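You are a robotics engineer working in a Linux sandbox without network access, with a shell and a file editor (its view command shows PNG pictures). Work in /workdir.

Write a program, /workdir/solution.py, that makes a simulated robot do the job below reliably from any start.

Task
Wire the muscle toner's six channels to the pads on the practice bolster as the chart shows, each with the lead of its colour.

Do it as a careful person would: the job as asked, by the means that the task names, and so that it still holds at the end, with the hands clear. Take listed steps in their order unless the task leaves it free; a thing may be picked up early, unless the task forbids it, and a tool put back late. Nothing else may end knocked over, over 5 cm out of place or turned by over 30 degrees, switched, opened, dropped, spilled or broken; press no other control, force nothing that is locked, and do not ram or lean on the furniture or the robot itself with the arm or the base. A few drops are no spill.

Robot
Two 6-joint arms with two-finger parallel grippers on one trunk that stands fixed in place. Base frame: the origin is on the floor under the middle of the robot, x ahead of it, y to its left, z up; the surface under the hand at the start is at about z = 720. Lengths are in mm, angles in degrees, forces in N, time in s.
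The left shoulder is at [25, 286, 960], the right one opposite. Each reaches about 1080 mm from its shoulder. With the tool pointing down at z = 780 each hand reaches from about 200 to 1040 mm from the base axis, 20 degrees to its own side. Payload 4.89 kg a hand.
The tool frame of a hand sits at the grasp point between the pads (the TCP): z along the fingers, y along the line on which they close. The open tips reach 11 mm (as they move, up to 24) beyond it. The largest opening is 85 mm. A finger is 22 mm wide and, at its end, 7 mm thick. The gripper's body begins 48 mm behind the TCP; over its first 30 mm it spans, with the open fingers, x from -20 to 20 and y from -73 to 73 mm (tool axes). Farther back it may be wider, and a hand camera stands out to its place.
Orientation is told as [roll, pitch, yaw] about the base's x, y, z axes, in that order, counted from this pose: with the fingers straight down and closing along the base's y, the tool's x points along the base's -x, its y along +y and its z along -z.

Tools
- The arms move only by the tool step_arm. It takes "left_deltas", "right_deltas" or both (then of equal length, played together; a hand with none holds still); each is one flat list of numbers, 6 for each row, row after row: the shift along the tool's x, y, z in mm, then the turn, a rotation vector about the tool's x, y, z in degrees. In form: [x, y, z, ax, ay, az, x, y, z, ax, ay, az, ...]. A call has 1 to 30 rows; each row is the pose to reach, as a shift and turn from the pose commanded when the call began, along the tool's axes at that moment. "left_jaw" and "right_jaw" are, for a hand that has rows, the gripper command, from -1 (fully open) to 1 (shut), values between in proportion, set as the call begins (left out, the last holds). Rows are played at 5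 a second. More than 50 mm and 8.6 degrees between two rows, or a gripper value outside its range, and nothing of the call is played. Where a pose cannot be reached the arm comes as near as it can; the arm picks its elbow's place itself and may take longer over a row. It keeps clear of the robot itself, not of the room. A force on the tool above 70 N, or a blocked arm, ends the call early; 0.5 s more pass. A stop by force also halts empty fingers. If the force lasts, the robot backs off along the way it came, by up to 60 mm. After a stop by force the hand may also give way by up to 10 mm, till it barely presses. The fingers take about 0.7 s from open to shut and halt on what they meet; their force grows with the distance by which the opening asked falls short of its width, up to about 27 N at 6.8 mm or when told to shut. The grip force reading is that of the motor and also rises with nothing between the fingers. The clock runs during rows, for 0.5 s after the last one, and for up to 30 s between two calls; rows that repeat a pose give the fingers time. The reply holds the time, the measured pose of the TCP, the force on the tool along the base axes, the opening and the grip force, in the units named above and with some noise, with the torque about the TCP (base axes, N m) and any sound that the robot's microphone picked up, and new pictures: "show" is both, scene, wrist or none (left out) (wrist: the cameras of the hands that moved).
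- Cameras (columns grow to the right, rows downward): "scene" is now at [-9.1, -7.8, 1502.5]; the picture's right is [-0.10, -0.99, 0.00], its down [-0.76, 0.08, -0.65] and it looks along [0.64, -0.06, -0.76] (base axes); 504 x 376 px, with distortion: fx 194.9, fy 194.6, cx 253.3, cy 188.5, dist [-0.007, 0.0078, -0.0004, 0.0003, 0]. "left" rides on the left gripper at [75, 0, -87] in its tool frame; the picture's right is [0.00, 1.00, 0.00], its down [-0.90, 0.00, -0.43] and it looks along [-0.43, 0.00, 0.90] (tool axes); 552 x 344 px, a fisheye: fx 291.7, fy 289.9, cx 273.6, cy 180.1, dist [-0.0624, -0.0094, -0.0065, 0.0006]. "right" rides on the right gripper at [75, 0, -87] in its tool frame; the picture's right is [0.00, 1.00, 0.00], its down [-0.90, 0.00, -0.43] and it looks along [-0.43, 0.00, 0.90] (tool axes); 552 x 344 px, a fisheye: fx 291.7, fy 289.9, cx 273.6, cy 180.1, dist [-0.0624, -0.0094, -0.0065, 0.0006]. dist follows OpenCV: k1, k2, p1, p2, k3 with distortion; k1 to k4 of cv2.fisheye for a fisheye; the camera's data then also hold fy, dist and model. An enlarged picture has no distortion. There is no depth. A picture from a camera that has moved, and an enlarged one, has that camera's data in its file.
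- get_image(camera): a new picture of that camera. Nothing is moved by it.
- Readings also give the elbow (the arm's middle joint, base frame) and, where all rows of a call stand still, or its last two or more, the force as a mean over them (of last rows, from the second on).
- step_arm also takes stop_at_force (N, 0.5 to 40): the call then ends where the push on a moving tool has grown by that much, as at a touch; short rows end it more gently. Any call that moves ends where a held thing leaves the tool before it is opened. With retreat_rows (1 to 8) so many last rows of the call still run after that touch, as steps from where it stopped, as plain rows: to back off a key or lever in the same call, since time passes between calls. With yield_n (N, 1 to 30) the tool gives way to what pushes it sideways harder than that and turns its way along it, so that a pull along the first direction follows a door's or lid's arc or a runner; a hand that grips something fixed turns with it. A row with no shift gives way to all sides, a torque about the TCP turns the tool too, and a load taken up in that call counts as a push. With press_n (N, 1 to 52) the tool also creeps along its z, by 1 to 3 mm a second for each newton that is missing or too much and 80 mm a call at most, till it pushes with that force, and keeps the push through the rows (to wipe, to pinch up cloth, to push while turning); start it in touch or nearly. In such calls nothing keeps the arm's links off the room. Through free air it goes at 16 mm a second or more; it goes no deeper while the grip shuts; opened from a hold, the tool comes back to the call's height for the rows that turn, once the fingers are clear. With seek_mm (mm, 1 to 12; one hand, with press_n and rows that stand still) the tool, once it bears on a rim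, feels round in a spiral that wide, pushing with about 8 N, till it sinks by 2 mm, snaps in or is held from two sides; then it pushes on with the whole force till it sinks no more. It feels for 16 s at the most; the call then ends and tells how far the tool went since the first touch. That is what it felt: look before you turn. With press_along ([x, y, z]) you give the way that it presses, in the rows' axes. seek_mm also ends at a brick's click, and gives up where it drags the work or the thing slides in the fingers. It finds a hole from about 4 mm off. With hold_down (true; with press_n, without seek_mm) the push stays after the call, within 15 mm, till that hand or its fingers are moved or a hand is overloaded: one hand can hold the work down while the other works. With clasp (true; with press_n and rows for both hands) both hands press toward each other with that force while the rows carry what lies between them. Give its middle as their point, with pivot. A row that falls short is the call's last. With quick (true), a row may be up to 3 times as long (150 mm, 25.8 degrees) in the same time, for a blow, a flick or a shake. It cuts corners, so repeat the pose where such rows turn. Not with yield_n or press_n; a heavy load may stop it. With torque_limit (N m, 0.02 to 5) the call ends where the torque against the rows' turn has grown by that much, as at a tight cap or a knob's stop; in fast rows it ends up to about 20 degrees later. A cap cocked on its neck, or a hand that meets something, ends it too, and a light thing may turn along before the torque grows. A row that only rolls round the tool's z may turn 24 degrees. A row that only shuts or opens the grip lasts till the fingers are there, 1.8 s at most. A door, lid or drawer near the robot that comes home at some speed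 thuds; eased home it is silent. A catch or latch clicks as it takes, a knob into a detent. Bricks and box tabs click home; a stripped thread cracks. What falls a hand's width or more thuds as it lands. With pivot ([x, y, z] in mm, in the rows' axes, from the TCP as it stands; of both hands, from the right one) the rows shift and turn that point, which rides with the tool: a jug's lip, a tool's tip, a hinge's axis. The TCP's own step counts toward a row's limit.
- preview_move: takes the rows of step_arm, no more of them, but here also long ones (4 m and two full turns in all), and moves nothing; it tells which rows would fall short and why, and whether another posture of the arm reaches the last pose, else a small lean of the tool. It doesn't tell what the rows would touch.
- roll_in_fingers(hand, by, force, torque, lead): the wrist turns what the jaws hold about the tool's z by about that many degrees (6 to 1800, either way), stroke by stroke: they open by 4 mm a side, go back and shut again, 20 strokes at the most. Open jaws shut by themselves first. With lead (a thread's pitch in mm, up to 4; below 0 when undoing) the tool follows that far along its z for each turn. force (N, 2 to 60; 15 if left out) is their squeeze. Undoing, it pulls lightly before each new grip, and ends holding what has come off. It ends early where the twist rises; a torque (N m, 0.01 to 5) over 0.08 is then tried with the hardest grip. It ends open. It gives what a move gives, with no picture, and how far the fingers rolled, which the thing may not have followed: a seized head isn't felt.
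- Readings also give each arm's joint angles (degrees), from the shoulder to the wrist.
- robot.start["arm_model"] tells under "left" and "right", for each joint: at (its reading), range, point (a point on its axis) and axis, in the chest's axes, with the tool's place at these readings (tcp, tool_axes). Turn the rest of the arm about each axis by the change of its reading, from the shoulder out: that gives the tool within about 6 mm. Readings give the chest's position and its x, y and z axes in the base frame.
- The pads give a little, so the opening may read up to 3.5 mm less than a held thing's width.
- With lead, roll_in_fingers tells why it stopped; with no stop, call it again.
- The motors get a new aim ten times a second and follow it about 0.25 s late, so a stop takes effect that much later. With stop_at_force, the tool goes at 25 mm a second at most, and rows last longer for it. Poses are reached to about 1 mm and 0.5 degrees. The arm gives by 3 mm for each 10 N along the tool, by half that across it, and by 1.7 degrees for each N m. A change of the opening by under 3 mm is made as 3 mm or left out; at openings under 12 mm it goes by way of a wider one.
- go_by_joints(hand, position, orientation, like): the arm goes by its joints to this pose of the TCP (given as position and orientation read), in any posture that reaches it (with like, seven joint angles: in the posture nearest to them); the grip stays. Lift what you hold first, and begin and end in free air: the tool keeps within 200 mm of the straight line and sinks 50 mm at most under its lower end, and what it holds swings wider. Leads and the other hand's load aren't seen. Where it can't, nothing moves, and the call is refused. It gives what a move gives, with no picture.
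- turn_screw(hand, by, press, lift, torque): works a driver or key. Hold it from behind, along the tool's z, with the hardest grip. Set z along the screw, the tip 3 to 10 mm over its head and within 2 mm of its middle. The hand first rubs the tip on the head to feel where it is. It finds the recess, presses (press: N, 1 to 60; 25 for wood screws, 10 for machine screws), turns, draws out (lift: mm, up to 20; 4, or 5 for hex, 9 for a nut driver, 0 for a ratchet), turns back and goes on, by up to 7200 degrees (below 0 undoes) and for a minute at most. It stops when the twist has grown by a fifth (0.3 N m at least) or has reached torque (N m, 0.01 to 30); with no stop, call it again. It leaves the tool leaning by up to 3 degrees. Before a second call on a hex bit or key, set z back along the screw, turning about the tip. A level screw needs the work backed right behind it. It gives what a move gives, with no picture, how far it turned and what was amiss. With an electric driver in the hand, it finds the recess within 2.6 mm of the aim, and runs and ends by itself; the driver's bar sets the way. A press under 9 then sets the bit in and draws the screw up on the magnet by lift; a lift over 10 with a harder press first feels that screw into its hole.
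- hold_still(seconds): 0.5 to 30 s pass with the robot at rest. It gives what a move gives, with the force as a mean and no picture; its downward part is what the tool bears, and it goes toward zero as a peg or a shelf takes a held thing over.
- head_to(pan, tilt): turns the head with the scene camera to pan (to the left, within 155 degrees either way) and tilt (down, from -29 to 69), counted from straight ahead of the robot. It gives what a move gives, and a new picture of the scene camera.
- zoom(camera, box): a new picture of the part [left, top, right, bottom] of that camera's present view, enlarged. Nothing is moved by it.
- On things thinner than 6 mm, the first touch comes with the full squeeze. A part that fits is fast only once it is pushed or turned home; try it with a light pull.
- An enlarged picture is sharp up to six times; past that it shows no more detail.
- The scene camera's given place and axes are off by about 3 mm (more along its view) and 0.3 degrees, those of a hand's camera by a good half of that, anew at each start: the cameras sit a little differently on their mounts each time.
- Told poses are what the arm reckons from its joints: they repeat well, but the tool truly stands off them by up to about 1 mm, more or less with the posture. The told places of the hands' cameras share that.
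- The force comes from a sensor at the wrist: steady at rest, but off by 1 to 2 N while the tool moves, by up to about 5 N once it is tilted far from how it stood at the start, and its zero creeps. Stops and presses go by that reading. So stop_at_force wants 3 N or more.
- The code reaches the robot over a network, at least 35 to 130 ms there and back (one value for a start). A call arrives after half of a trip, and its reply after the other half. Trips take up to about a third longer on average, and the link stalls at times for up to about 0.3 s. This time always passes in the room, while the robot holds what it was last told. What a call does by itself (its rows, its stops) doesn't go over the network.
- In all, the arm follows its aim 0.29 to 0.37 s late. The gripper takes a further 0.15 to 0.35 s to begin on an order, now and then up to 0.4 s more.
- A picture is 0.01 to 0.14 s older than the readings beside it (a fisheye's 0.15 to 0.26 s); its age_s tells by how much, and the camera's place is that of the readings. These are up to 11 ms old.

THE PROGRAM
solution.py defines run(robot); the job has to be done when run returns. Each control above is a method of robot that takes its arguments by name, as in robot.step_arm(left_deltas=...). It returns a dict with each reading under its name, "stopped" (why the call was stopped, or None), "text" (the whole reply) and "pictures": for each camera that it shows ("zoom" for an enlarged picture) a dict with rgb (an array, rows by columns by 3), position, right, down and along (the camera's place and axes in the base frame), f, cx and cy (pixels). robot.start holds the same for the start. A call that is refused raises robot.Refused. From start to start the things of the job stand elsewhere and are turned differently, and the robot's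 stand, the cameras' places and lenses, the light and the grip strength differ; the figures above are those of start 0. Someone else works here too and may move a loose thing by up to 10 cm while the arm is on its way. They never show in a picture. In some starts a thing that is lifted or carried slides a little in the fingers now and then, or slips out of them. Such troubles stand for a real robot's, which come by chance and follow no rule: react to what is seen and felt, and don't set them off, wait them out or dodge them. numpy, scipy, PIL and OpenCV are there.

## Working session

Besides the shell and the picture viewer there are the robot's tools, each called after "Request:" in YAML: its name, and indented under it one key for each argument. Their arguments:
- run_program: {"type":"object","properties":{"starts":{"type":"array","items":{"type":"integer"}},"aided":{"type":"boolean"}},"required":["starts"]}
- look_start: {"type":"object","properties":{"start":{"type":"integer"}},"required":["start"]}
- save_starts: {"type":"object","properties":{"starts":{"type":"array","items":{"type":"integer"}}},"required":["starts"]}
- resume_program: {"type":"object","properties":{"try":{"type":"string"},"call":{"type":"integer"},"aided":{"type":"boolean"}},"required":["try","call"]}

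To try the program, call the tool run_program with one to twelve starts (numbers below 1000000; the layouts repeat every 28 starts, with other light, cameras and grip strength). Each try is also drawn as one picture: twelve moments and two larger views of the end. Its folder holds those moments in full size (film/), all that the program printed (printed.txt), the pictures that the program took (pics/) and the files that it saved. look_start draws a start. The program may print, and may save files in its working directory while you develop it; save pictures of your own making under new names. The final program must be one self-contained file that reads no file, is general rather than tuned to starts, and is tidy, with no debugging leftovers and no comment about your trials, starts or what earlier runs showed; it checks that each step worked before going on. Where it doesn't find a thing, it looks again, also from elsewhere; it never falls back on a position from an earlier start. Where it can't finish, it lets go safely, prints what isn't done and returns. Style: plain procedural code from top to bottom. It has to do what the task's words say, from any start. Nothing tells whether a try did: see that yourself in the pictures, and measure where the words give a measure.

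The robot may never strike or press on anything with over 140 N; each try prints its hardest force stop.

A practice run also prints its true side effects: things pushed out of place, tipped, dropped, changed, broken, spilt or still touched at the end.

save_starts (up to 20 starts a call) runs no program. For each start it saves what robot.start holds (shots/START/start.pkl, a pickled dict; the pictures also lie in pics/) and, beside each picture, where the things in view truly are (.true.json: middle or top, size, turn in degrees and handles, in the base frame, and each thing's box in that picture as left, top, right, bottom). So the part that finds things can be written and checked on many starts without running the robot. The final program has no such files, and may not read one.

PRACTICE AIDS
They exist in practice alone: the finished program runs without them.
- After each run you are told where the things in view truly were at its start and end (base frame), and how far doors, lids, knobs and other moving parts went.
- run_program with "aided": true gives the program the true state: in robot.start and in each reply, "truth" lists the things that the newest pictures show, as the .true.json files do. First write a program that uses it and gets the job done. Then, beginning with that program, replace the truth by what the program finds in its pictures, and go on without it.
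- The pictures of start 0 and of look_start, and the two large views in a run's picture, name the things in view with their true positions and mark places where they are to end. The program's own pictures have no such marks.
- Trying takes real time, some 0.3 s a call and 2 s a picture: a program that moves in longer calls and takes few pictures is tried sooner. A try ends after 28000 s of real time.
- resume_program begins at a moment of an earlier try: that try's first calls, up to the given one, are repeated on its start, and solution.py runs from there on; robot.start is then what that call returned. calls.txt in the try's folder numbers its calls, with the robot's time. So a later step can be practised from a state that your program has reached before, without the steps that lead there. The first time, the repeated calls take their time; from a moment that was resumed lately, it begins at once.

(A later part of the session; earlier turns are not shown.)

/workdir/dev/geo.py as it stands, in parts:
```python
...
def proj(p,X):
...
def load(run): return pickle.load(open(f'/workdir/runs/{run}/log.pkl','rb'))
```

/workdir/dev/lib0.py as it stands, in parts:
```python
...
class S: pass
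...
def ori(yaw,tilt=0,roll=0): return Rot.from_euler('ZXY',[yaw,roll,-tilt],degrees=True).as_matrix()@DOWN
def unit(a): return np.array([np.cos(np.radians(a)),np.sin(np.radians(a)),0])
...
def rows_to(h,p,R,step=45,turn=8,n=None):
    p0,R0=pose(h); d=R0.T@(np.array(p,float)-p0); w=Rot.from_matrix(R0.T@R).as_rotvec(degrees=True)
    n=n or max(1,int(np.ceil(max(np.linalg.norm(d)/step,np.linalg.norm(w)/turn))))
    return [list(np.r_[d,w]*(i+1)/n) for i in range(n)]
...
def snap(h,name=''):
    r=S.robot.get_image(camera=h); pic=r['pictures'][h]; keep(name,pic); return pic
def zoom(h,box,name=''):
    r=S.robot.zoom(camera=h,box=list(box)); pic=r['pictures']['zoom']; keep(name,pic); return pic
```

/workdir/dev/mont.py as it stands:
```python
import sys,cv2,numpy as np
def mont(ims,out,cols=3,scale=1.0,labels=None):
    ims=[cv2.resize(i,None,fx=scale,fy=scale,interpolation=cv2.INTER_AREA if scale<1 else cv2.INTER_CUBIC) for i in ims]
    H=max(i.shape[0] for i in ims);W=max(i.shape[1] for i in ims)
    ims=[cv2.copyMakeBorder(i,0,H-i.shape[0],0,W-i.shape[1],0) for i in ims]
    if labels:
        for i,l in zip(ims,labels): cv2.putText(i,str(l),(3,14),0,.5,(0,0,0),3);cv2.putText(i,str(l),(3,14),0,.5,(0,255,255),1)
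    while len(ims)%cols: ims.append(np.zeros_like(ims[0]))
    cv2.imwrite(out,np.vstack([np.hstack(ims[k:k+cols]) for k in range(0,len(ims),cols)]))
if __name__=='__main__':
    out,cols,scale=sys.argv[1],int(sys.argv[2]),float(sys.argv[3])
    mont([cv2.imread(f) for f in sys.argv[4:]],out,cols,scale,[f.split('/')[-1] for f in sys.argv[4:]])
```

View /workdir/v/a.png

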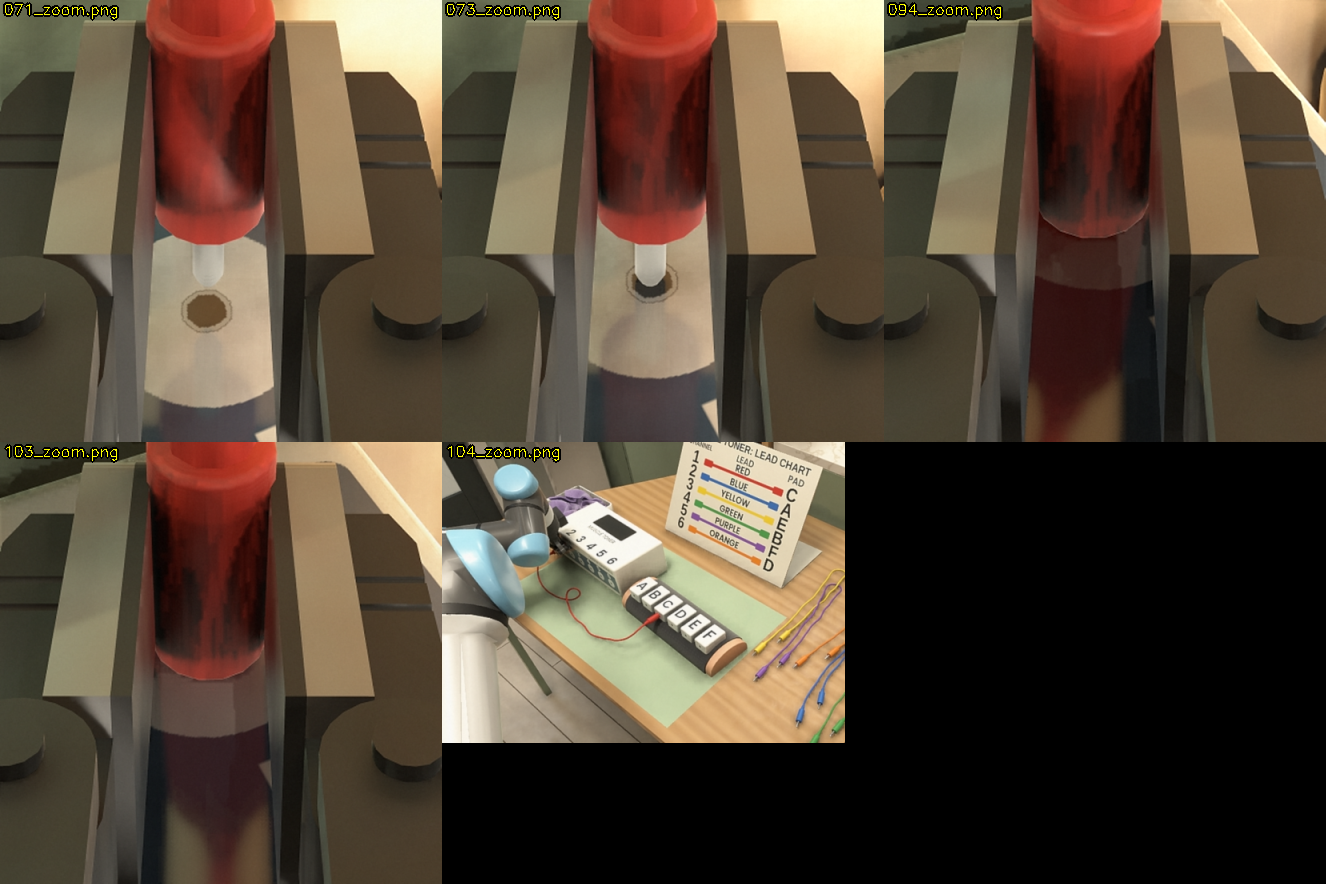

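```bash
cd /workdir/dev; cat > e7.py <<'E'
def both(pl,Rl,pr,Rr,**k):
    n=max(len(rows_to('left',pl,Rl)),len(rows_to('right',pr,Rr)))
    a=rows_to('left',pl,Rl,n=n);b=rows_to('right',pr,Rr,n=n)
    S.r=S.robot.step_arm(left_deltas=[float(v) for r in a+a[-1:]*2 for v in r],right_deltas=[float(v) for r in b+b[-1:]*2 for v in r],**k)
def zoom_at(cam,pic,X,half):
    u,v=proj(pic,np.array(X,float)); d=np.linalg.norm(np.array(X)-pic['position']); w=pic['f']*half/d
    H,W=pic['rgb'].shape[:2]; h=w*H/W if cam=='scene' else w
    return zoom(cam,[float(max(0,u-w)),float(max(0,v-h)),float(min(W,u+w)),float(min(H,v+h))])
def run(robot):
    S.robot=robot; S.r=robot.start
    both([430,520,1000],ori(-45),[430,-520,1000],ori(60))
    sc=snap('scene')
    zoom_at('scene',sc,[1000,0,850],280)
    zoom_at('scene',sc,[850,250,760],400)
    zoom_at('scene',sc,[620,-220,720],400)
    zoom_at('scene',sc,[560,-160,720],230)
    a=unit(-48)
    both(np.array([948,364,755])-a*130+Z*110,ori(-48,15),[620,-230,980],ori(90),left_jaw=1.,right_jaw=1.)
    snap('left'); zoom('left',[100,40,450,290]); snap('right'); zoom('right',[100,0,450,250])
    both(np.array([708,145,775])-a*130+Z*110,ori(-48,15),[560,-160,860],ori(110),left_jaw=-1.,right_jaw=.35)
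    snap('left'); zoom('left',[70,20,480,290]); snap('right'); zoom('right',[150,0,400,250])
E
(cat lib0.py; sed -n '2,28p' geo.py; cat e7.py) > ../solution.py; python -c "exec(open('../solution.py').read())"
```

```text
(no output)
```

Request:
run_program:
  starts: [1,2,3,4,5,6,7,8,9,12,16,17]

```text
start 1: the program ran to its end; ended at 11 s after 16 calls; force stops 0; side effects: none; picture: runs/011_start1/film.png
truly, at the start (base frame, mm): red toner lead middle [706.0, -300.0, 723.0]; red toner plug middle [561.0, -153.0, 726.0], turned 47.0 degrees; red toner plug middle [602.0, -216.0, 726.0], turned 40.0 degrees; blue toner lead middle [563.0, -345.0, 723.0]; blue toner plug middle [501.0, -157.0, 726.0], turned 20.0 degrees; blue toner plug middle [502.0, -221.0, 726.0], turned 20.0 degrees; yellow toner lead middle [783.0, -280.0, 722.0]; yellow toner plug middle [642.0, -138.0, 726.0], turned 46.0 degrees; yellow toner plug middle [669.0, -194.0, 726.0], turned 47.0 degrees; green toner lead middle [719.0, -449.0, 722.0]; green toner plug middle [554.0, -334.0, 726.0], turned 58.0 degrees; green toner plug middle [594.0, -384.0, 726.0], turned 58.0 degrees; purple toner lead middle [753.0, -306.0, 728.0]; purple toner plug middle [613.0, -161.0, 726.0], turned 43.0 degrees; purple toner plug middle [646.0, -215.0, 726.0], turned 44.0 degrees; orange toner lead middle [807.0, -384.0, 727.0]
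truly, at the end (base frame, mm): red toner lead middle [706.0, -300.0, 723.0]; red toner plug middle [561.0, -153.0, 726.0], turned 47.0 degrees; red toner plug middle [602.0, -216.0, 726.0], turned 40.0 degrees; blue toner lead middle [563.0, -345.0, 723.0]; blue toner plug middle [501.0, -157.0, 726.0], turned 20.0 degrees; blue toner plug middle [502.0, -221.0, 726.0], turned 20.0 degrees; yellow toner lead middle [783.0, -280.0, 722.0]; yellow toner plug middle [642.0, -138.0, 726.0], turned 46.0 degrees; yellow toner plug middle [669.0, -194.0, 726.0], turned 47.0 degrees; green toner lead middle [719.0, -449.0, 722.0]; green toner plug middle [554.0, -334.0, 726.0], turned 58.0 degrees; green toner plug middle [594.0, -384.0, 726.0], turned 58.0 degrees; purple toner lead middle [753.0, -306.0, 728.0]; purple toner plug middle [613.0, -161.0, 726.0], turned 43.0 degrees; purple toner plug middle [646.0, -215.0, 726.0], turned 44.0 degrees; orange toner lead middle [807.0, -384.0, 727.0]

start 2: the program ran to its end; ended at 11 s after 16 calls; force stops 0; side effects: none; picture: runs/011_start2/film.png
truly, at the start (base frame, mm): red toner lead middle [737.0, -153.0, 723.0]; red toner plug middle [596.0, -12.0, 726.0], turned 45.0 degrees; red toner plug middle [624.0, -66.0, 726.0], turned 46.0 degrees; blue toner lead middle [713.0, -257.0, 725.0]; blue toner plug middle [568.0, -135.0, 726.0], turned -137.0 degrees; blue toner plug middle [586.0, -176.0, 726.0], turned -124.0 degrees; yellow toner lead middle [825.0, -161.0, 722.0]; yellow toner plug middle [676.0, -25.0, 726.0], turned 51.0 degrees; yellow toner plug middle [708.0, -80.0, 726.0], turned 51.0 degrees; green toner lead middle [617.0, -257.0, 722.0]; green toner plug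 middle [485.0, -105.0, 726.0], turned 51.0 degrees; green toner plug middle [518.0, -159.0, 726.0], turned 51.0 degrees; purple toner lead middle [791.0, -195.0, 723.0]; purple toner plug middle [653.0, -54.0, 726.0], turned 53.0 degrees; purple toner plug middle [676.0, -105.0, 726.0], turned 46.0 degrees; orange toner lead middle [725.0, -253.0, 723.0]
truly, at the end (base frame, mm): red toner lead middle [737.0, -153.0, 723.0]; red toner plug middle [596.0, -12.0, 726.0], turned 45.0 degrees; red toner plug middle [624.0, -66.0, 726.0], turned 46.0 degrees; blue toner lead middle [713.0, -257.0, 725.0]; blue toner plug middle [568.0, -135.0, 726.0], turned -137.0 degrees; blue toner plug middle [586.0, -176.0, 726.0], turned -124.0 degrees; yellow toner lead middle [825.0, -161.0, 722.0]; yellow toner plug middle [676.0, -25.0, 726.0], turned 51.0 degrees; yellow toner plug middle [708.0, -80.0, 726.0], turned 51.0 degrees; green toner lead middle [617.0, -257.0, 722.0]; green toner plug middle [485.0, -105.0, 726.0], turned 51.0 degrees; green toner plug middle [518.0, -159.0, 726.0], turned 51.0 degrees; purple toner lead middle [791.0, -195.0, 723.0]; purple toner plug middle [653.0, -54.0, 726.0], turned 53.0 degrees; purple toner plug middle [676.0, -105.0, 726.0], turned 46.0 degrees; orange toner lead middle [725.0, -253.0, 723.0]

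start 3: the program ran to its end; ended at 10 s after 16 calls; force stops 0; side effects: none; picture: runs/011_start3/film.png
truly, at the start (base frame, mm): red toner lead middle [802.0, -453.0, 723.0]; red toner plug middle [642.0, -334.0, 726.0], turned 52.0 degrees; red toner plug middle [678.0, -383.0, 726.0], turned 58.0 degrees; blue toner lead middle [755.0, -476.0, 724.0]; blue toner plug middle [565.0, -411.0, 726.0], turned 69.0 degrees; blue toner plug middle [618.0, -441.0, 727.0], turned 65.0 degrees; yellow toner lead middle [866.0, -331.0, 724.0]; yellow toner plug middle [683.0, -255.0, 726.0], turned 72.0 degrees; yellow toner plug middle [734.0, -293.0, 726.0], turned 72.0 degrees; green toner lead middle [634.0, -417.0, 722.0]; green toner plug middle [486.0, -282.0, 726.0], turned 51.0 degrees; green toner plug middle [517.0, -336.0, 726.0], turned 51.0 degrees; purple toner lead middle [702.0, -275.0, 723.0]; purple toner plug middle [551.0, -147.0, 726.0], turned 53.0 degrees; purple toner plug middle [586.0, -200.0, 726.0], turned 53.0 degrees; orange toner lead middle [727.0, -384.0, 724.0]
truly, at the end (base frame, mm): red toner lead middle [802.0, -453.0, 723.0]; red toner plug middle [642.0, -334.0, 726.0], turned 52.0 degrees; red toner plug middle [678.0, -383.0, 726.0], turned 58.0 degrees; blue toner lead middle [755.0, -476.0, 724.0]; blue toner plug middle [565.0, -411.0, 726.0], turned 69.0 degrees; blue toner plug middle [618.0, -441.0, 727.0], turned 65.0 degrees; yellow toner lead middle [866.0, -331.0, 724.0]; yellow toner plug middle [683.0, -255.0, 726.0], turned 72.0 degrees; yellow toner plug middle [734.0, -293.0, 726.0], turned 72.0 degrees; green toner lead middle [634.0, -417.0, 722.0]; green toner plug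 middle [486.0, -282.0, 726.0], turned 51.0 degrees; green toner plug middle [517.0, -336.0, 726.0], turned 51.0 degrees; purple toner lead middle [702.0, -275.0, 723.0]; purple toner plug middle [551.0, -147.0, 726.0], turned 53.0 degrees; purple toner plug middle [586.0, -200.0, 726.0], turned 53.0 degrees; orange toner lead middle [727.0, -384.0, 724.0]

start 4: the program ran to its end; ended at 10 s after 16 calls; force stops 0; side effects: none; picture: runs/011_start4/film.png
truly, at the start (base frame, mm): red toner lead middle [680.0, -199.0, 722.0]; red toner plug middle [532.0, -63.0, 726.0], turned 50.0 degrees; red toner plug middle [564.0, -118.0, 726.0], turned 50.0 degrees; blue toner lead middle [535.0, -320.0, 712.0]; blue toner plug middle [478.0, -129.0, 726.0], turned 17.0 degrees; blue toner plug middle [476.0, -192.0, 726.0], turned 17.0 degrees; yellow toner lead middle [854.0, -279.0, 725.0]; yellow toner plug middle [720.0, -132.0, 726.0], turned 48.0 degrees; yellow toner plug middle [745.0, -184.0, 726.0], turned 43.0 degrees; green toner lead middle [679.0, -388.0, 722.0]; green toner plug middle [545.0, -238.0, 726.0], turned 44.0 degrees; green toner plug middle [572.0, -296.0, 726.0], turned 44.0 degrees; purple toner lead middle [832.0, -272.0, 722.0]; purple toner plug middle [676.0, -147.0, 726.0], turned 49.0 degrees; purple toner plug middle [710.0, -197.0, 726.0], turned 52.0 degrees; orange toner lead middle [728.0, -165.0, 724.0]
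truly, at the end (base frame, mm): red toner lead middle [680.0, -199.0, 722.0]; red toner plug middle [532.0, -63.0, 726.0], turned 50.0 degrees; red toner plug middle [564.0, -118.0, 726.0], turned 50.0 degrees; blue toner lead middle [535.0, -320.0, 712.0]; blue toner plug middle [478.0, -129.0, 726.0], turned 17.0 degrees; blue toner plug middle [476.0, -192.0, 726.0], turned 17.0 degrees; yellow toner lead middle [854.0, -279.0, 725.0]; yellow toner plug middle [720.0, -132.0, 726.0], turned 48.0 degrees; yellow toner plug middle [745.0, -184.0, 726.0], turned 43.0 degrees; green toner lead middle [679.0, -388.0, 722.0]; green toner plug middle [545.0, -238.0, 726.0], turned 44.0 degrees; green toner plug middle [572.0, -296.0, 726.0], turned 44.0 degrees; purple toner lead middle [832.0, -272.0, 722.0]; purple toner plug middle [676.0, -147.0, 726.0], turned 49.0 degrees; purple toner plug middle [710.0, -197.0, 726.0], turned 52.0 degrees; orange toner lead middle [728.0, -165.0, 724.0]

start 5: the program ran to its end; ended at 10 s after 16 calls; force stops 0; side effects: none; picture: runs/011_start5/film.png
truly, at the start (base frame, mm): red toner lead middle [716.0, -264.0, 722.0]; red toner plug middle [582.0, -114.0, 726.0], turned 45.0 degrees; red toner plug middle [609.0, -171.0, 726.0], turned 45.0 degrees; blue toner lead middle [661.0, -310.0, 723.0]; blue toner plug middle [522.0, -169.0, 726.0], turned 41.0 degrees; blue toner plug middle [547.0, -222.0, 726.0], turned 48.0 degrees; yellow toner lead middle [825.0, -215.0, 724.0]; yellow toner plug middle [682.0, -75.0, 726.0], turned -137.0 degrees; yellow toner plug middle [711.0, -131.0, 726.0], turned -127.0 degrees; green toner lead middle [569.0, -325.0, 722.0]; green toner plug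 middle [436.0, -174.0, 726.0], turned 44.0 degrees; green toner plug middle [463.0, -232.0, 726.0], turned 44.0 degrees; purple toner lead middle [758.0, -219.0, 722.0]; purple toner plug middle [613.0, -85.0, 726.0], turned 46.0 degrees; purple toner plug middle [640.0, -135.0, 726.0], turned 52.0 degrees; orange toner lead middle [685.0, -296.0, 723.0]
truly, at the end (base frame, mm): red toner lead middle [716.0, -264.0, 722.0]; red toner plug middle [582.0, -114.0, 726.0], turned 45.0 degrees; red toner plug middle [609.0, -171.0, 726.0], turned 45.0 degrees; blue toner lead middle [661.0, -310.0, 723.0]; blue toner plug middle [522.0, -169.0, 726.0], turned 41.0 degrees; blue toner plug middle [547.0, -222.0, 726.0], turned 48.0 degrees; yellow toner lead middle [825.0, -215.0, 724.0]; yellow toner plug middle [682.0, -75.0, 726.0], turned -137.0 degrees; yellow toner plug middle [711.0, -131.0, 726.0], turned -127.0 degrees; green toner lead middle [569.0, -325.0, 722.0]; green toner plug middle [436.0, -174.0, 726.0], turned 44.0 degrees; green toner plug middle [463.0, -232.0, 726.0], turned 44.0 degrees; purple toner lead middle [758.0, -219.0, 722.0]; purple toner plug middle [613.0, -85.0, 726.0], turned 46.0 degrees; purple toner plug middle [640.0, -135.0, 726.0], turned 52.0 degrees; orange toner lead middle [685.0, -296.0, 723.0]

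start 6: the program ran to its end; ended at 9 s after 16 calls; force stops 0; side effects: none; picture: runs/011_start6/film.png
truly, at the start (base frame, mm): red toner lead middle [781.0, -330.0, 722.0]; red toner plug middle [642.0, -185.0, 726.0], turned 47.0 degrees; red toner plug middle [671.0, -241.0, 726.0], turned 47.0 degrees; blue toner lead middle [724.0, -381.0, 722.0]; blue toner plug middle [578.0, -242.0, 726.0], turned 49.0 degrees; blue toner plug middle [610.0, -297.0, 726.0], turned 49.0 degrees; yellow toner lead middle [821.0, -203.0, 722.0]; yellow toner plug middle [662.0, -79.0, 726.0], turned 55.0 degrees; yellow toner plug middle [699.0, -131.0, 726.0], turned 55.0 degrees; green toner lead middle [577.0, -276.0, 722.0]; green toner plug middle [433.0, -148.0, 726.0], turned 75.0 degrees; green toner plug middle [485.0, -184.0, 726.0], turned 75.0 degrees; purple toner lead middle [675.0, -175.0, 722.0]; purple toner plug middle [532.0, -32.0, 726.0], turned 48.0 degrees; purple toner plug middle [563.0, -88.0, 726.0], turned 48.0 degrees; orange toner lead middle [682.0, -279.0, 722.0]
truly, at the end (base frame, mm): red toner lead middle [781.0, -330.0, 722.0]; red toner plug middle [642.0, -185.0, 726.0], turned 47.0 degrees; red toner plug middle [671.0, -241.0, 726.0], turned 47.0 degrees; blue toner lead middle [724.0, -381.0, 722.0]; blue toner plug middle [578.0, -242.0, 726.0], turned 49.0 degrees; blue toner plug middle [610.0, -297.0, 726.0], turned 49.0 degrees; yellow toner lead middle [821.0, -203.0, 722.0]; yellow toner plug middle [662.0, -79.0, 726.0], turned 55.0 degrees; yellow toner plug middle [699.0, -131.0, 726.0], turned 55.0 degrees; green toner lead middle [577.0, -276.0, 722.0]; green toner plug middle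 [433.0, -148.0, 726.0], turned 75.0 degrees; green toner plug middle [485.0, -184.0, 726.0], turned 75.0 degrees; purple toner lead middle [675.0, -175.0, 722.0]; purple toner plug middle [532.0, -32.0, 726.0], turned 48.0 degrees; purple toner plug middle [563.0, -88.0, 726.0], turned 48.0 degrees; orange toner lead middle [682.0, -279.0, 722.0]

start 7: the program ran to its end; ended at 10 s after 16 calls; force stops 0; side effects: none; picture: runs/011_start7/film.png
truly, at the start (base frame, mm): red toner lead middle [679.0, -149.0, 722.0]; red toner plug middle [558.0, 11.0, 726.0], turned 35.0 degrees; red toner plug middle [576.0, -50.0, 726.0], turned 35.0 degrees; blue toner lead middle [690.0, -283.0, 723.0]; blue toner plug middle [565.0, -133.0, 726.0], turned 36.0 degrees; blue toner plug middle [582.0, -183.0, 726.0], turned 44.0 degrees; yellow toner lead middle [811.0, -188.0, 724.0]; yellow toner plug middle [682.0, -24.0, 726.0], turned 43.0 degrees; yellow toner plug middle [727.0, -92.0, 726.0], turned 25.0 degrees; green toner lead middle [598.0, -263.0, 722.0]; green toner plug middle [493.0, -91.0, 726.0], turned 34.0 degrees; green toner plug middle [509.0, -153.0, 726.0], turned 34.0 degrees; purple toner lead middle [764.0, -173.0, 722.0]; purple toner plug middle [619.0, -37.0, 726.0], turned 41.0 degrees; purple toner plug middle [649.0, -89.0, 726.0], turned 50.0 degrees; orange toner lead middle [755.0, -293.0, 723.0]
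truly, at the end (base frame, mm): red toner lead middle [679.0, -149.0, 722.0]; red toner plug middle [558.0, 11.0, 726.0], turned 35.0 degrees; red toner plug middle [576.0, -50.0, 726.0], turned 35.0 degrees; blue toner lead middle [690.0, -283.0, 723.0]; blue toner plug middle [565.0, -133.0, 726.0], turned 36.0 degrees; blue toner plug middle [582.0, -183.0, 726.0], turned 44.0 degrees; yellow toner lead middle [811.0, -188.0, 724.0]; yellow toner plug middle [682.0, -24.0, 726.0], turned 43.0 degrees; yellow toner plug middle [727.0, -92.0, 726.0], turned 25.0 degrees; green toner lead middle [598.0, -263.0, 722.0]; green toner plug middle [493.0, -91.0, 726.0], turned 34.0 degrees; green toner plug middle [509.0, -153.0, 726.0], turned 34.0 degrees; purple toner lead middle [764.0, -173.0, 722.0]; purple toner plug middle [619.0, -37.0, 726.0], turned 41.0 degrees; purple toner plug middle [649.0, -89.0, 726.0], turned 50.0 degrees; orange toner lead middle [755.0, -293.0, 723.0]

start 8: the program ran to its end; ended at 11 s after 16 calls; force stops 0; side effects: none; picture: runs/011_start8/film.png
truly, at the start (base frame, mm): red toner lead middle [704.0, -281.0, 724.0]; red toner plug middle [548.0, -149.0, 726.0], turned 51.0 degrees; red toner plug middle [588.0, -210.0, 726.0], turned 42.0 degrees; blue toner lead middle [684.0, -409.0, 724.0]; blue toner plug middle [548.0, -265.0, 726.0], turned 49.0 degrees; blue toner plug middle [568.0, -322.0, 726.0], turned 49.0 degrees; yellow toner lead middle [819.0, -325.0, 724.0]; yellow toner plug middle [692.0, -186.0, 726.0], turned 74.0 degrees; yellow toner plug middle [744.0, -223.0, 726.0], turned 74.0 degrees; green toner lead middle [602.0, -345.0, 723.0]; green toner plug middle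 [456.0, -209.0, 726.0], turned 46.0 degrees; green toner plug middle [486.0, -262.0, 726.0], turned 47.0 degrees; purple toner lead middle [713.0, -322.0, 723.0]; purple toner plug middle [616.0, -137.0, 726.0], turned 39.0 degrees; purple toner plug middle [654.0, -214.0, 727.0], turned 5.0 degrees; orange toner lead middle [703.0, -379.0, 723.0]
truly, at the end (base frame, mm): red toner lead middle [704.0, -281.0, 724.0]; red toner plug middle [548.0, -149.0, 726.0], turned 51.0 degrees; red toner plug middle [588.0, -210.0, 726.0], turned 42.0 degrees; blue toner lead middle [684.0, -409.0, 724.0]; blue toner plug middle [548.0, -265.0, 726.0], turned 49.0 degrees; blue toner plug middle [568.0, -322.0, 726.0], turned 49.0 degrees; yellow toner lead middle [819.0, -325.0, 724.0]; yellow toner plug middle [692.0, -186.0, 726.0], turned 74.0 degrees; yellow toner plug middle [744.0, -223.0, 726.0], turned 74.0 degrees; green toner lead middle [602.0, -345.0, 723.0]; green toner plug middle [456.0, -209.0, 726.0], turned 46.0 degrees; green toner plug middle [486.0, -262.0, 726.0], turned 47.0 degrees; purple toner lead middle [713.0, -322.0, 723.0]; purple toner plug middle [616.0, -137.0, 726.0], turned 39.0 degrees; purple toner plug middle [654.0, -214.0, 727.0], turned 5.0 degrees; orange toner lead middle [703.0, -379.0, 723.0]

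start 9: the program ran to its end; ended at 10 s after 16 calls; force stops 0; side effects: none; picture: runs/011_start9/film.png
truly, at the start (base frame, mm): red toner lead middle [685.0, -246.0, 724.0]; red toner plug middle [585.0, -71.0, 726.0], turned 32.0 degrees; red toner plug middle [603.0, -132.0, 726.0], turned 36.0 degrees; blue toner lead middle [669.0, -321.0, 723.0]; blue toner plug middle [534.0, -174.0, 726.0], turned 44.0 degrees; blue toner plug middle [560.0, -229.0, 726.0], turned 45.0 degrees; yellow toner lead middle [838.0, -219.0, 722.0]; yellow toner plug middle [679.0, -95.0, 726.0], turned 55.0 degrees; yellow toner plug middle [716.0, -147.0, 726.0], turned 55.0 degrees; green toner lead middle [588.0, -300.0, 722.0]; green toner plug middle [436.0, -171.0, 726.0], turned 65.0 degrees; green toner plug middle [481.0, -215.0, 726.0], turned 65.0 degrees; purple toner lead middle [792.0, -292.0, 722.0]; purple toner plug middle [657.0, -142.0, 726.0], turned 45.0 degrees; purple toner plug middle [684.0, -199.0, 726.0], turned 45.0 degrees; orange toner lead middle [749.0, -311.0, 726.0]
truly, at the end (base frame, mm): red toner lead middle [685.0, -246.0, 724.0]; red toner plug middle [585.0, -71.0, 726.0], turned 32.0 degrees; red toner plug middle [603.0, -132.0, 726.0], turned 36.0 degrees; blue toner lead middle [669.0, -321.0, 723.0]; blue toner plug middle [534.0, -174.0, 726.0], turned 44.0 degrees; blue toner plug middle [560.0, -229.0, 726.0], turned 45.0 degrees; yellow toner lead middle [838.0, -219.0, 722.0]; yellow toner plug middle [679.0, -95.0, 726.0], turned 55.0 degrees; yellow toner plug middle [716.0, -147.0, 726.0], turned 55.0 degrees; green toner lead middle [588.0, -300.0, 722.0]; green toner plug middle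 [436.0, -171.0, 726.0], turned 65.0 degrees; green toner plug middle [481.0, -215.0, 726.0], turned 65.0 degrees; purple toner lead middle [792.0, -292.0, 722.0]; purple toner plug middle [657.0, -142.0, 726.0], turned 45.0 degrees; purple toner plug middle [684.0, -199.0, 726.0], turned 45.0 degrees; orange toner lead middle [749.0, -311.0, 726.0]

start 12: the program ran to its end; ended at 11 s after 16 calls; force stops 0; side effects: none; picture: runs/011_start12/film.png
truly, at the start (base frame, mm): red toner lead middle [779.0, -328.0, 722.0]; red toner plug middle [640.0, -184.0, 726.0], turned 46.0 degrees; red toner plug middle [668.0, -240.0, 726.0], turned 51.0 degrees; blue toner lead middle [673.0, -284.0, 723.0]; blue toner plug middle [528.0, -148.0, 726.0], turned 48.0 degrees; blue toner plug middle [557.0, -200.0, 726.0], turned 46.0 degrees; yellow toner lead middle [902.0, -233.0, 722.0]; yellow toner plug middle [721.0, -143.0, 726.0], turned 66.0 degrees; yellow toner plug middle [768.0, -186.0, 726.0], turned 66.0 degrees; green toner lead middle [607.0, -230.0, 726.0]; green toner plug middle [510.0, -70.0, 726.0], turned 65.0 degrees; green toner plug middle [556.0, -115.0, 726.0], turned 66.0 degrees; purple toner lead middle [791.0, -242.0, 722.0]; purple toner plug middle [644.0, -104.0, 726.0], turned 49.0 degrees; purple toner plug middle [676.0, -159.0, 726.0], turned 49.0 degrees; orange toner lead middle [734.0, -316.0, 726.0]
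truly, at the end (base frame, mm): red toner lead middle [779.0, -328.0, 722.0]; red toner plug middle [640.0, -184.0, 726.0], turned 46.0 degrees; red toner plug middle [668.0, -240.0, 726.0], turned 51.0 degrees; blue toner lead middle [673.0, -284.0, 723.0]; blue toner plug middle [528.0, -148.0, 726.0], turned 48.0 degrees; blue toner plug middle [557.0, -200.0, 726.0], turned 46.0 degrees; yellow toner lead middle [902.0, -233.0, 722.0]; yellow toner plug middle [721.0, -143.0, 726.0], turned 66.0 degrees; yellow toner plug middle [768.0, -186.0, 726.0], turned 66.0 degrees; green toner lead middle [607.0, -230.0, 726.0]; green toner plug middle [510.0, -70.0, 726.0], turned 65.0 degrees; green toner plug middle [556.0, -115.0, 726.0], turned 66.0 degrees; purple toner lead middle [791.0, -242.0, 722.0]; purple toner plug middle [644.0, -104.0, 726.0], turned 49.0 degrees; purple toner plug middle [676.0, -159.0, 726.0], turned 49.0 degrees; orange toner lead middle [734.0, -316.0, 726.0]

start 16: the program ran to its end; ended at 10 s after 16 calls; force stops 0; side effects: none; picture: runs/011_start16/film.png
truly, at the start (base frame, mm): red toner lead middle [700.0, 17.0, 722.0]; red toner plug middle [503.0, 58.0, 726.0], turned 81.0 degrees; red toner plug middle [559.0, 28.0, 726.0], turned 81.0 degrees; blue toner lead middle [648.0, -248.0, 723.0]; blue toner plug middle [519.0, -92.0, 726.0], turned 44.0 degrees; blue toner plug middle [549.0, -150.0, 726.0], turned 45.0 degrees; yellow toner lead middle [799.0, -153.0, 723.0]; yellow toner plug middle [664.0, -2.0, 726.0], turned 44.0 degrees; yellow toner plug middle [691.0, -62.0, 726.0], turned 41.0 degrees; green toner lead middle [622.0, -260.0, 723.0]; green toner plug middle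 [466.0, -139.0, 726.0], turned 57.0 degrees; green toner plug middle [495.0, -186.0, 726.0], turned 54.0 degrees; purple toner lead middle [811.0, -207.0, 723.0]; purple toner plug middle [652.0, -76.0, 726.0], turned 53.0 degrees; purple toner plug middle [697.0, -136.0, 726.0], turned 38.0 degrees; orange toner lead middle [732.0, -240.0, 722.0]
truly, at the end (base frame, mm): red toner lead middle [700.0, 17.0, 722.0]; red toner plug middle [503.0, 58.0, 726.0], turned 81.0 degrees; red toner plug middle [559.0, 28.0, 726.0], turned 81.0 degrees; blue toner lead middle [648.0, -248.0, 723.0]; blue toner plug middle [519.0, -92.0, 726.0], turned 44.0 degrees; blue toner plug middle [549.0, -150.0, 726.0], turned 45.0 degrees; yellow toner lead middle [799.0, -153.0, 723.0]; yellow toner plug middle [664.0, -2.0, 726.0], turned 44.0 degrees; yellow toner plug middle [691.0, -62.0, 726.0], turned 41.0 degrees; green toner lead middle [622.0, -260.0, 723.0]; green toner plug middle [466.0, -139.0, 726.0], turned 57.0 degrees; green toner plug middle [495.0, -186.0, 726.0], turned 54.0 degrees; purple toner lead middle [811.0, -207.0, 723.0]; purple toner plug middle [652.0, -76.0, 726.0], turned 53.0 degrees; purple toner plug middle [697.0, -136.0, 726.0], turned 38.0 degrees; orange toner lead middle [732.0, -240.0, 722.0]

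start 17: the program ran to its end; ended at 10 s after 16 calls; force stops 0; side effects: none; picture: runs/011_start17/film.png
truly, at the start (base frame, mm): red toner lead middle [752.0, -369.0, 722.0]; red toner plug middle [617.0, -220.0, 726.0], turned 45.0 degrees; red toner plug middle [645.0, -277.0, 726.0], turned 45.0 degrees; blue toner lead middle [724.0, -469.0, 722.0]; blue toner plug middle [587.0, -321.0, 726.0], turned 46.0 degrees; blue toner plug middle [615.0, -379.0, 726.0], turned 45.0 degrees; yellow toner lead middle [817.0, -321.0, 723.0]; yellow toner plug middle [682.0, -168.0, 726.0], turned 46.0 degrees; yellow toner plug middle [712.0, -229.0, 726.0], turned 51.0 degrees; green toner lead middle [546.0, -378.0, 719.0]; green toner plug middle [513.0, -180.0, 726.0], turned 11.0 degrees; green toner plug middle [504.0, -243.0, 726.0], turned 11.0 degrees; purple toner lead middle [783.0, -333.0, 723.0]; purple toner plug middle [646.0, -190.0, 726.0], turned 47.0 degrees; purple toner plug middle [670.0, -242.0, 726.0], turned 48.0 degrees; orange toner lead middle [723.0, -399.0, 722.0]
truly, at the end (base frame, mm): red toner lead middle [752.0, -369.0, 722.0]; red toner plug middle [617.0, -220.0, 726.0], turned 45.0 degrees; red toner plug middle [645.0, -277.0, 726.0], turned 45.0 degrees; blue toner lead middle [724.0, -469.0, 722.0]; blue toner plug middle [587.0, -321.0, 726.0], turned 46.0 degrees; blue toner plug middle [615.0, -379.0, 726.0], turned 45.0 degrees; yellow toner lead middle [817.0, -321.0, 723.0]; yellow toner plug middle [682.0, -168.0, 726.0], turned 46.0 degrees; yellow toner plug middle [712.0, -229.0, 726.0], turned 51.0 degrees; green toner lead middle [546.0, -378.0, 719.0]; green toner plug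 middle [513.0, -180.0, 726.0], turned 11.0 degrees; green toner plug middle [504.0, -243.0, 726.0], turned 11.0 degrees; purple toner lead middle [783.0, -333.0, 723.0]; purple toner plug middle [646.0, -190.0, 726.0], turned 47.0 degrees; purple toner plug middle [670.0, -242.0, 726.0], turned 48.0 degrees; orange toner lead middle [723.0, -399.0, 722.0]
```

```bash
cd /workdir; ls runs; ls -la --time-style=full-iso runs/*/film.png | tail -12
```

```text
002_start1
003_start0
004_start0
005_start0
006_start0
007_start0
008_start0
009_start0
010_start0
011_start1
011_start12
011_start16
011_start17
011_start2
011_start3
011_start4
011_start5
011_start6
011_start7
011_start8
011_start9
-rw-r--r-- 1 agent agent 1238031 1970-01-01 00:00:00.000000000 +0000 runs/011_start1/film.png
-rw-r--r-- 1 agent agent 1286088 1970-01-01 00:00:00.000000000 +0000 runs/011_start12/film.png
-rw-r--r-- 1 agent agent 1280889 1970-01-01 00:00:00.000000000 +0000 runs/011_start16/film.png
-rw-r--r-- 1 agent agent 1206570 1970-01-01 00:00:00.000000000 +0000 runs/011_start17/film.png
-rw-r--r-- 1 agent agent 1305506 1970-01-01 00:00:00.000000000 +0000 runs/011_start2/film.png
-rw-r--r-- 1 agent agent 1257697 1970-01-01 00:00:00.000000000 +0000 runs/011_start3/film.png
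-rw-r--r-- 1 agent agent 1272746 1970-01-01 00:00:00.000000000 +0000 runs/011_start4/film.png
-rw-r--r-- 1 agent agent 1290376 1970-01-01 00:00:00.000000000 +0000 runs/011_start5/film.png
-rw-r--r-- 1 agent agent 1247776 1970-01-01 00:00:00.000000000 +0000 runs/011_start6/film.png
-rw-r--r-- 1 agent agent 1276360 1970-01-01 00:00:00.000000000 +0000 runs/011_start7/film.png
-rw-r--r-- 1 agent agent 1237985 1970-01-01 00:00:00.000000000 +0000 runs/011_start8/film.png
-rw-r--r-- 1 agent agent 1252952 1970-01-01 00:00:00.000000000 +0000 runs/011_start9/film.png
```

```bash
cd /workdir/dev; python - <<'E'
from geo import *
from mont import mont
ss=[1,2,3,4,5,6,7,8,9,12,16,17]
mont([load(f'011_start{s}')[8][1]['rgb'][:,:,::-1] for s in ss],'../v/a.png',4,0.9,ss)
L=load('011_start8')
mont([l[1]['rgb'][:,:,::-1] for l in L],'../v/b.png',4,0.9,[round(l[1]['f']) for l in L])
E
```

```text
(no output)
```

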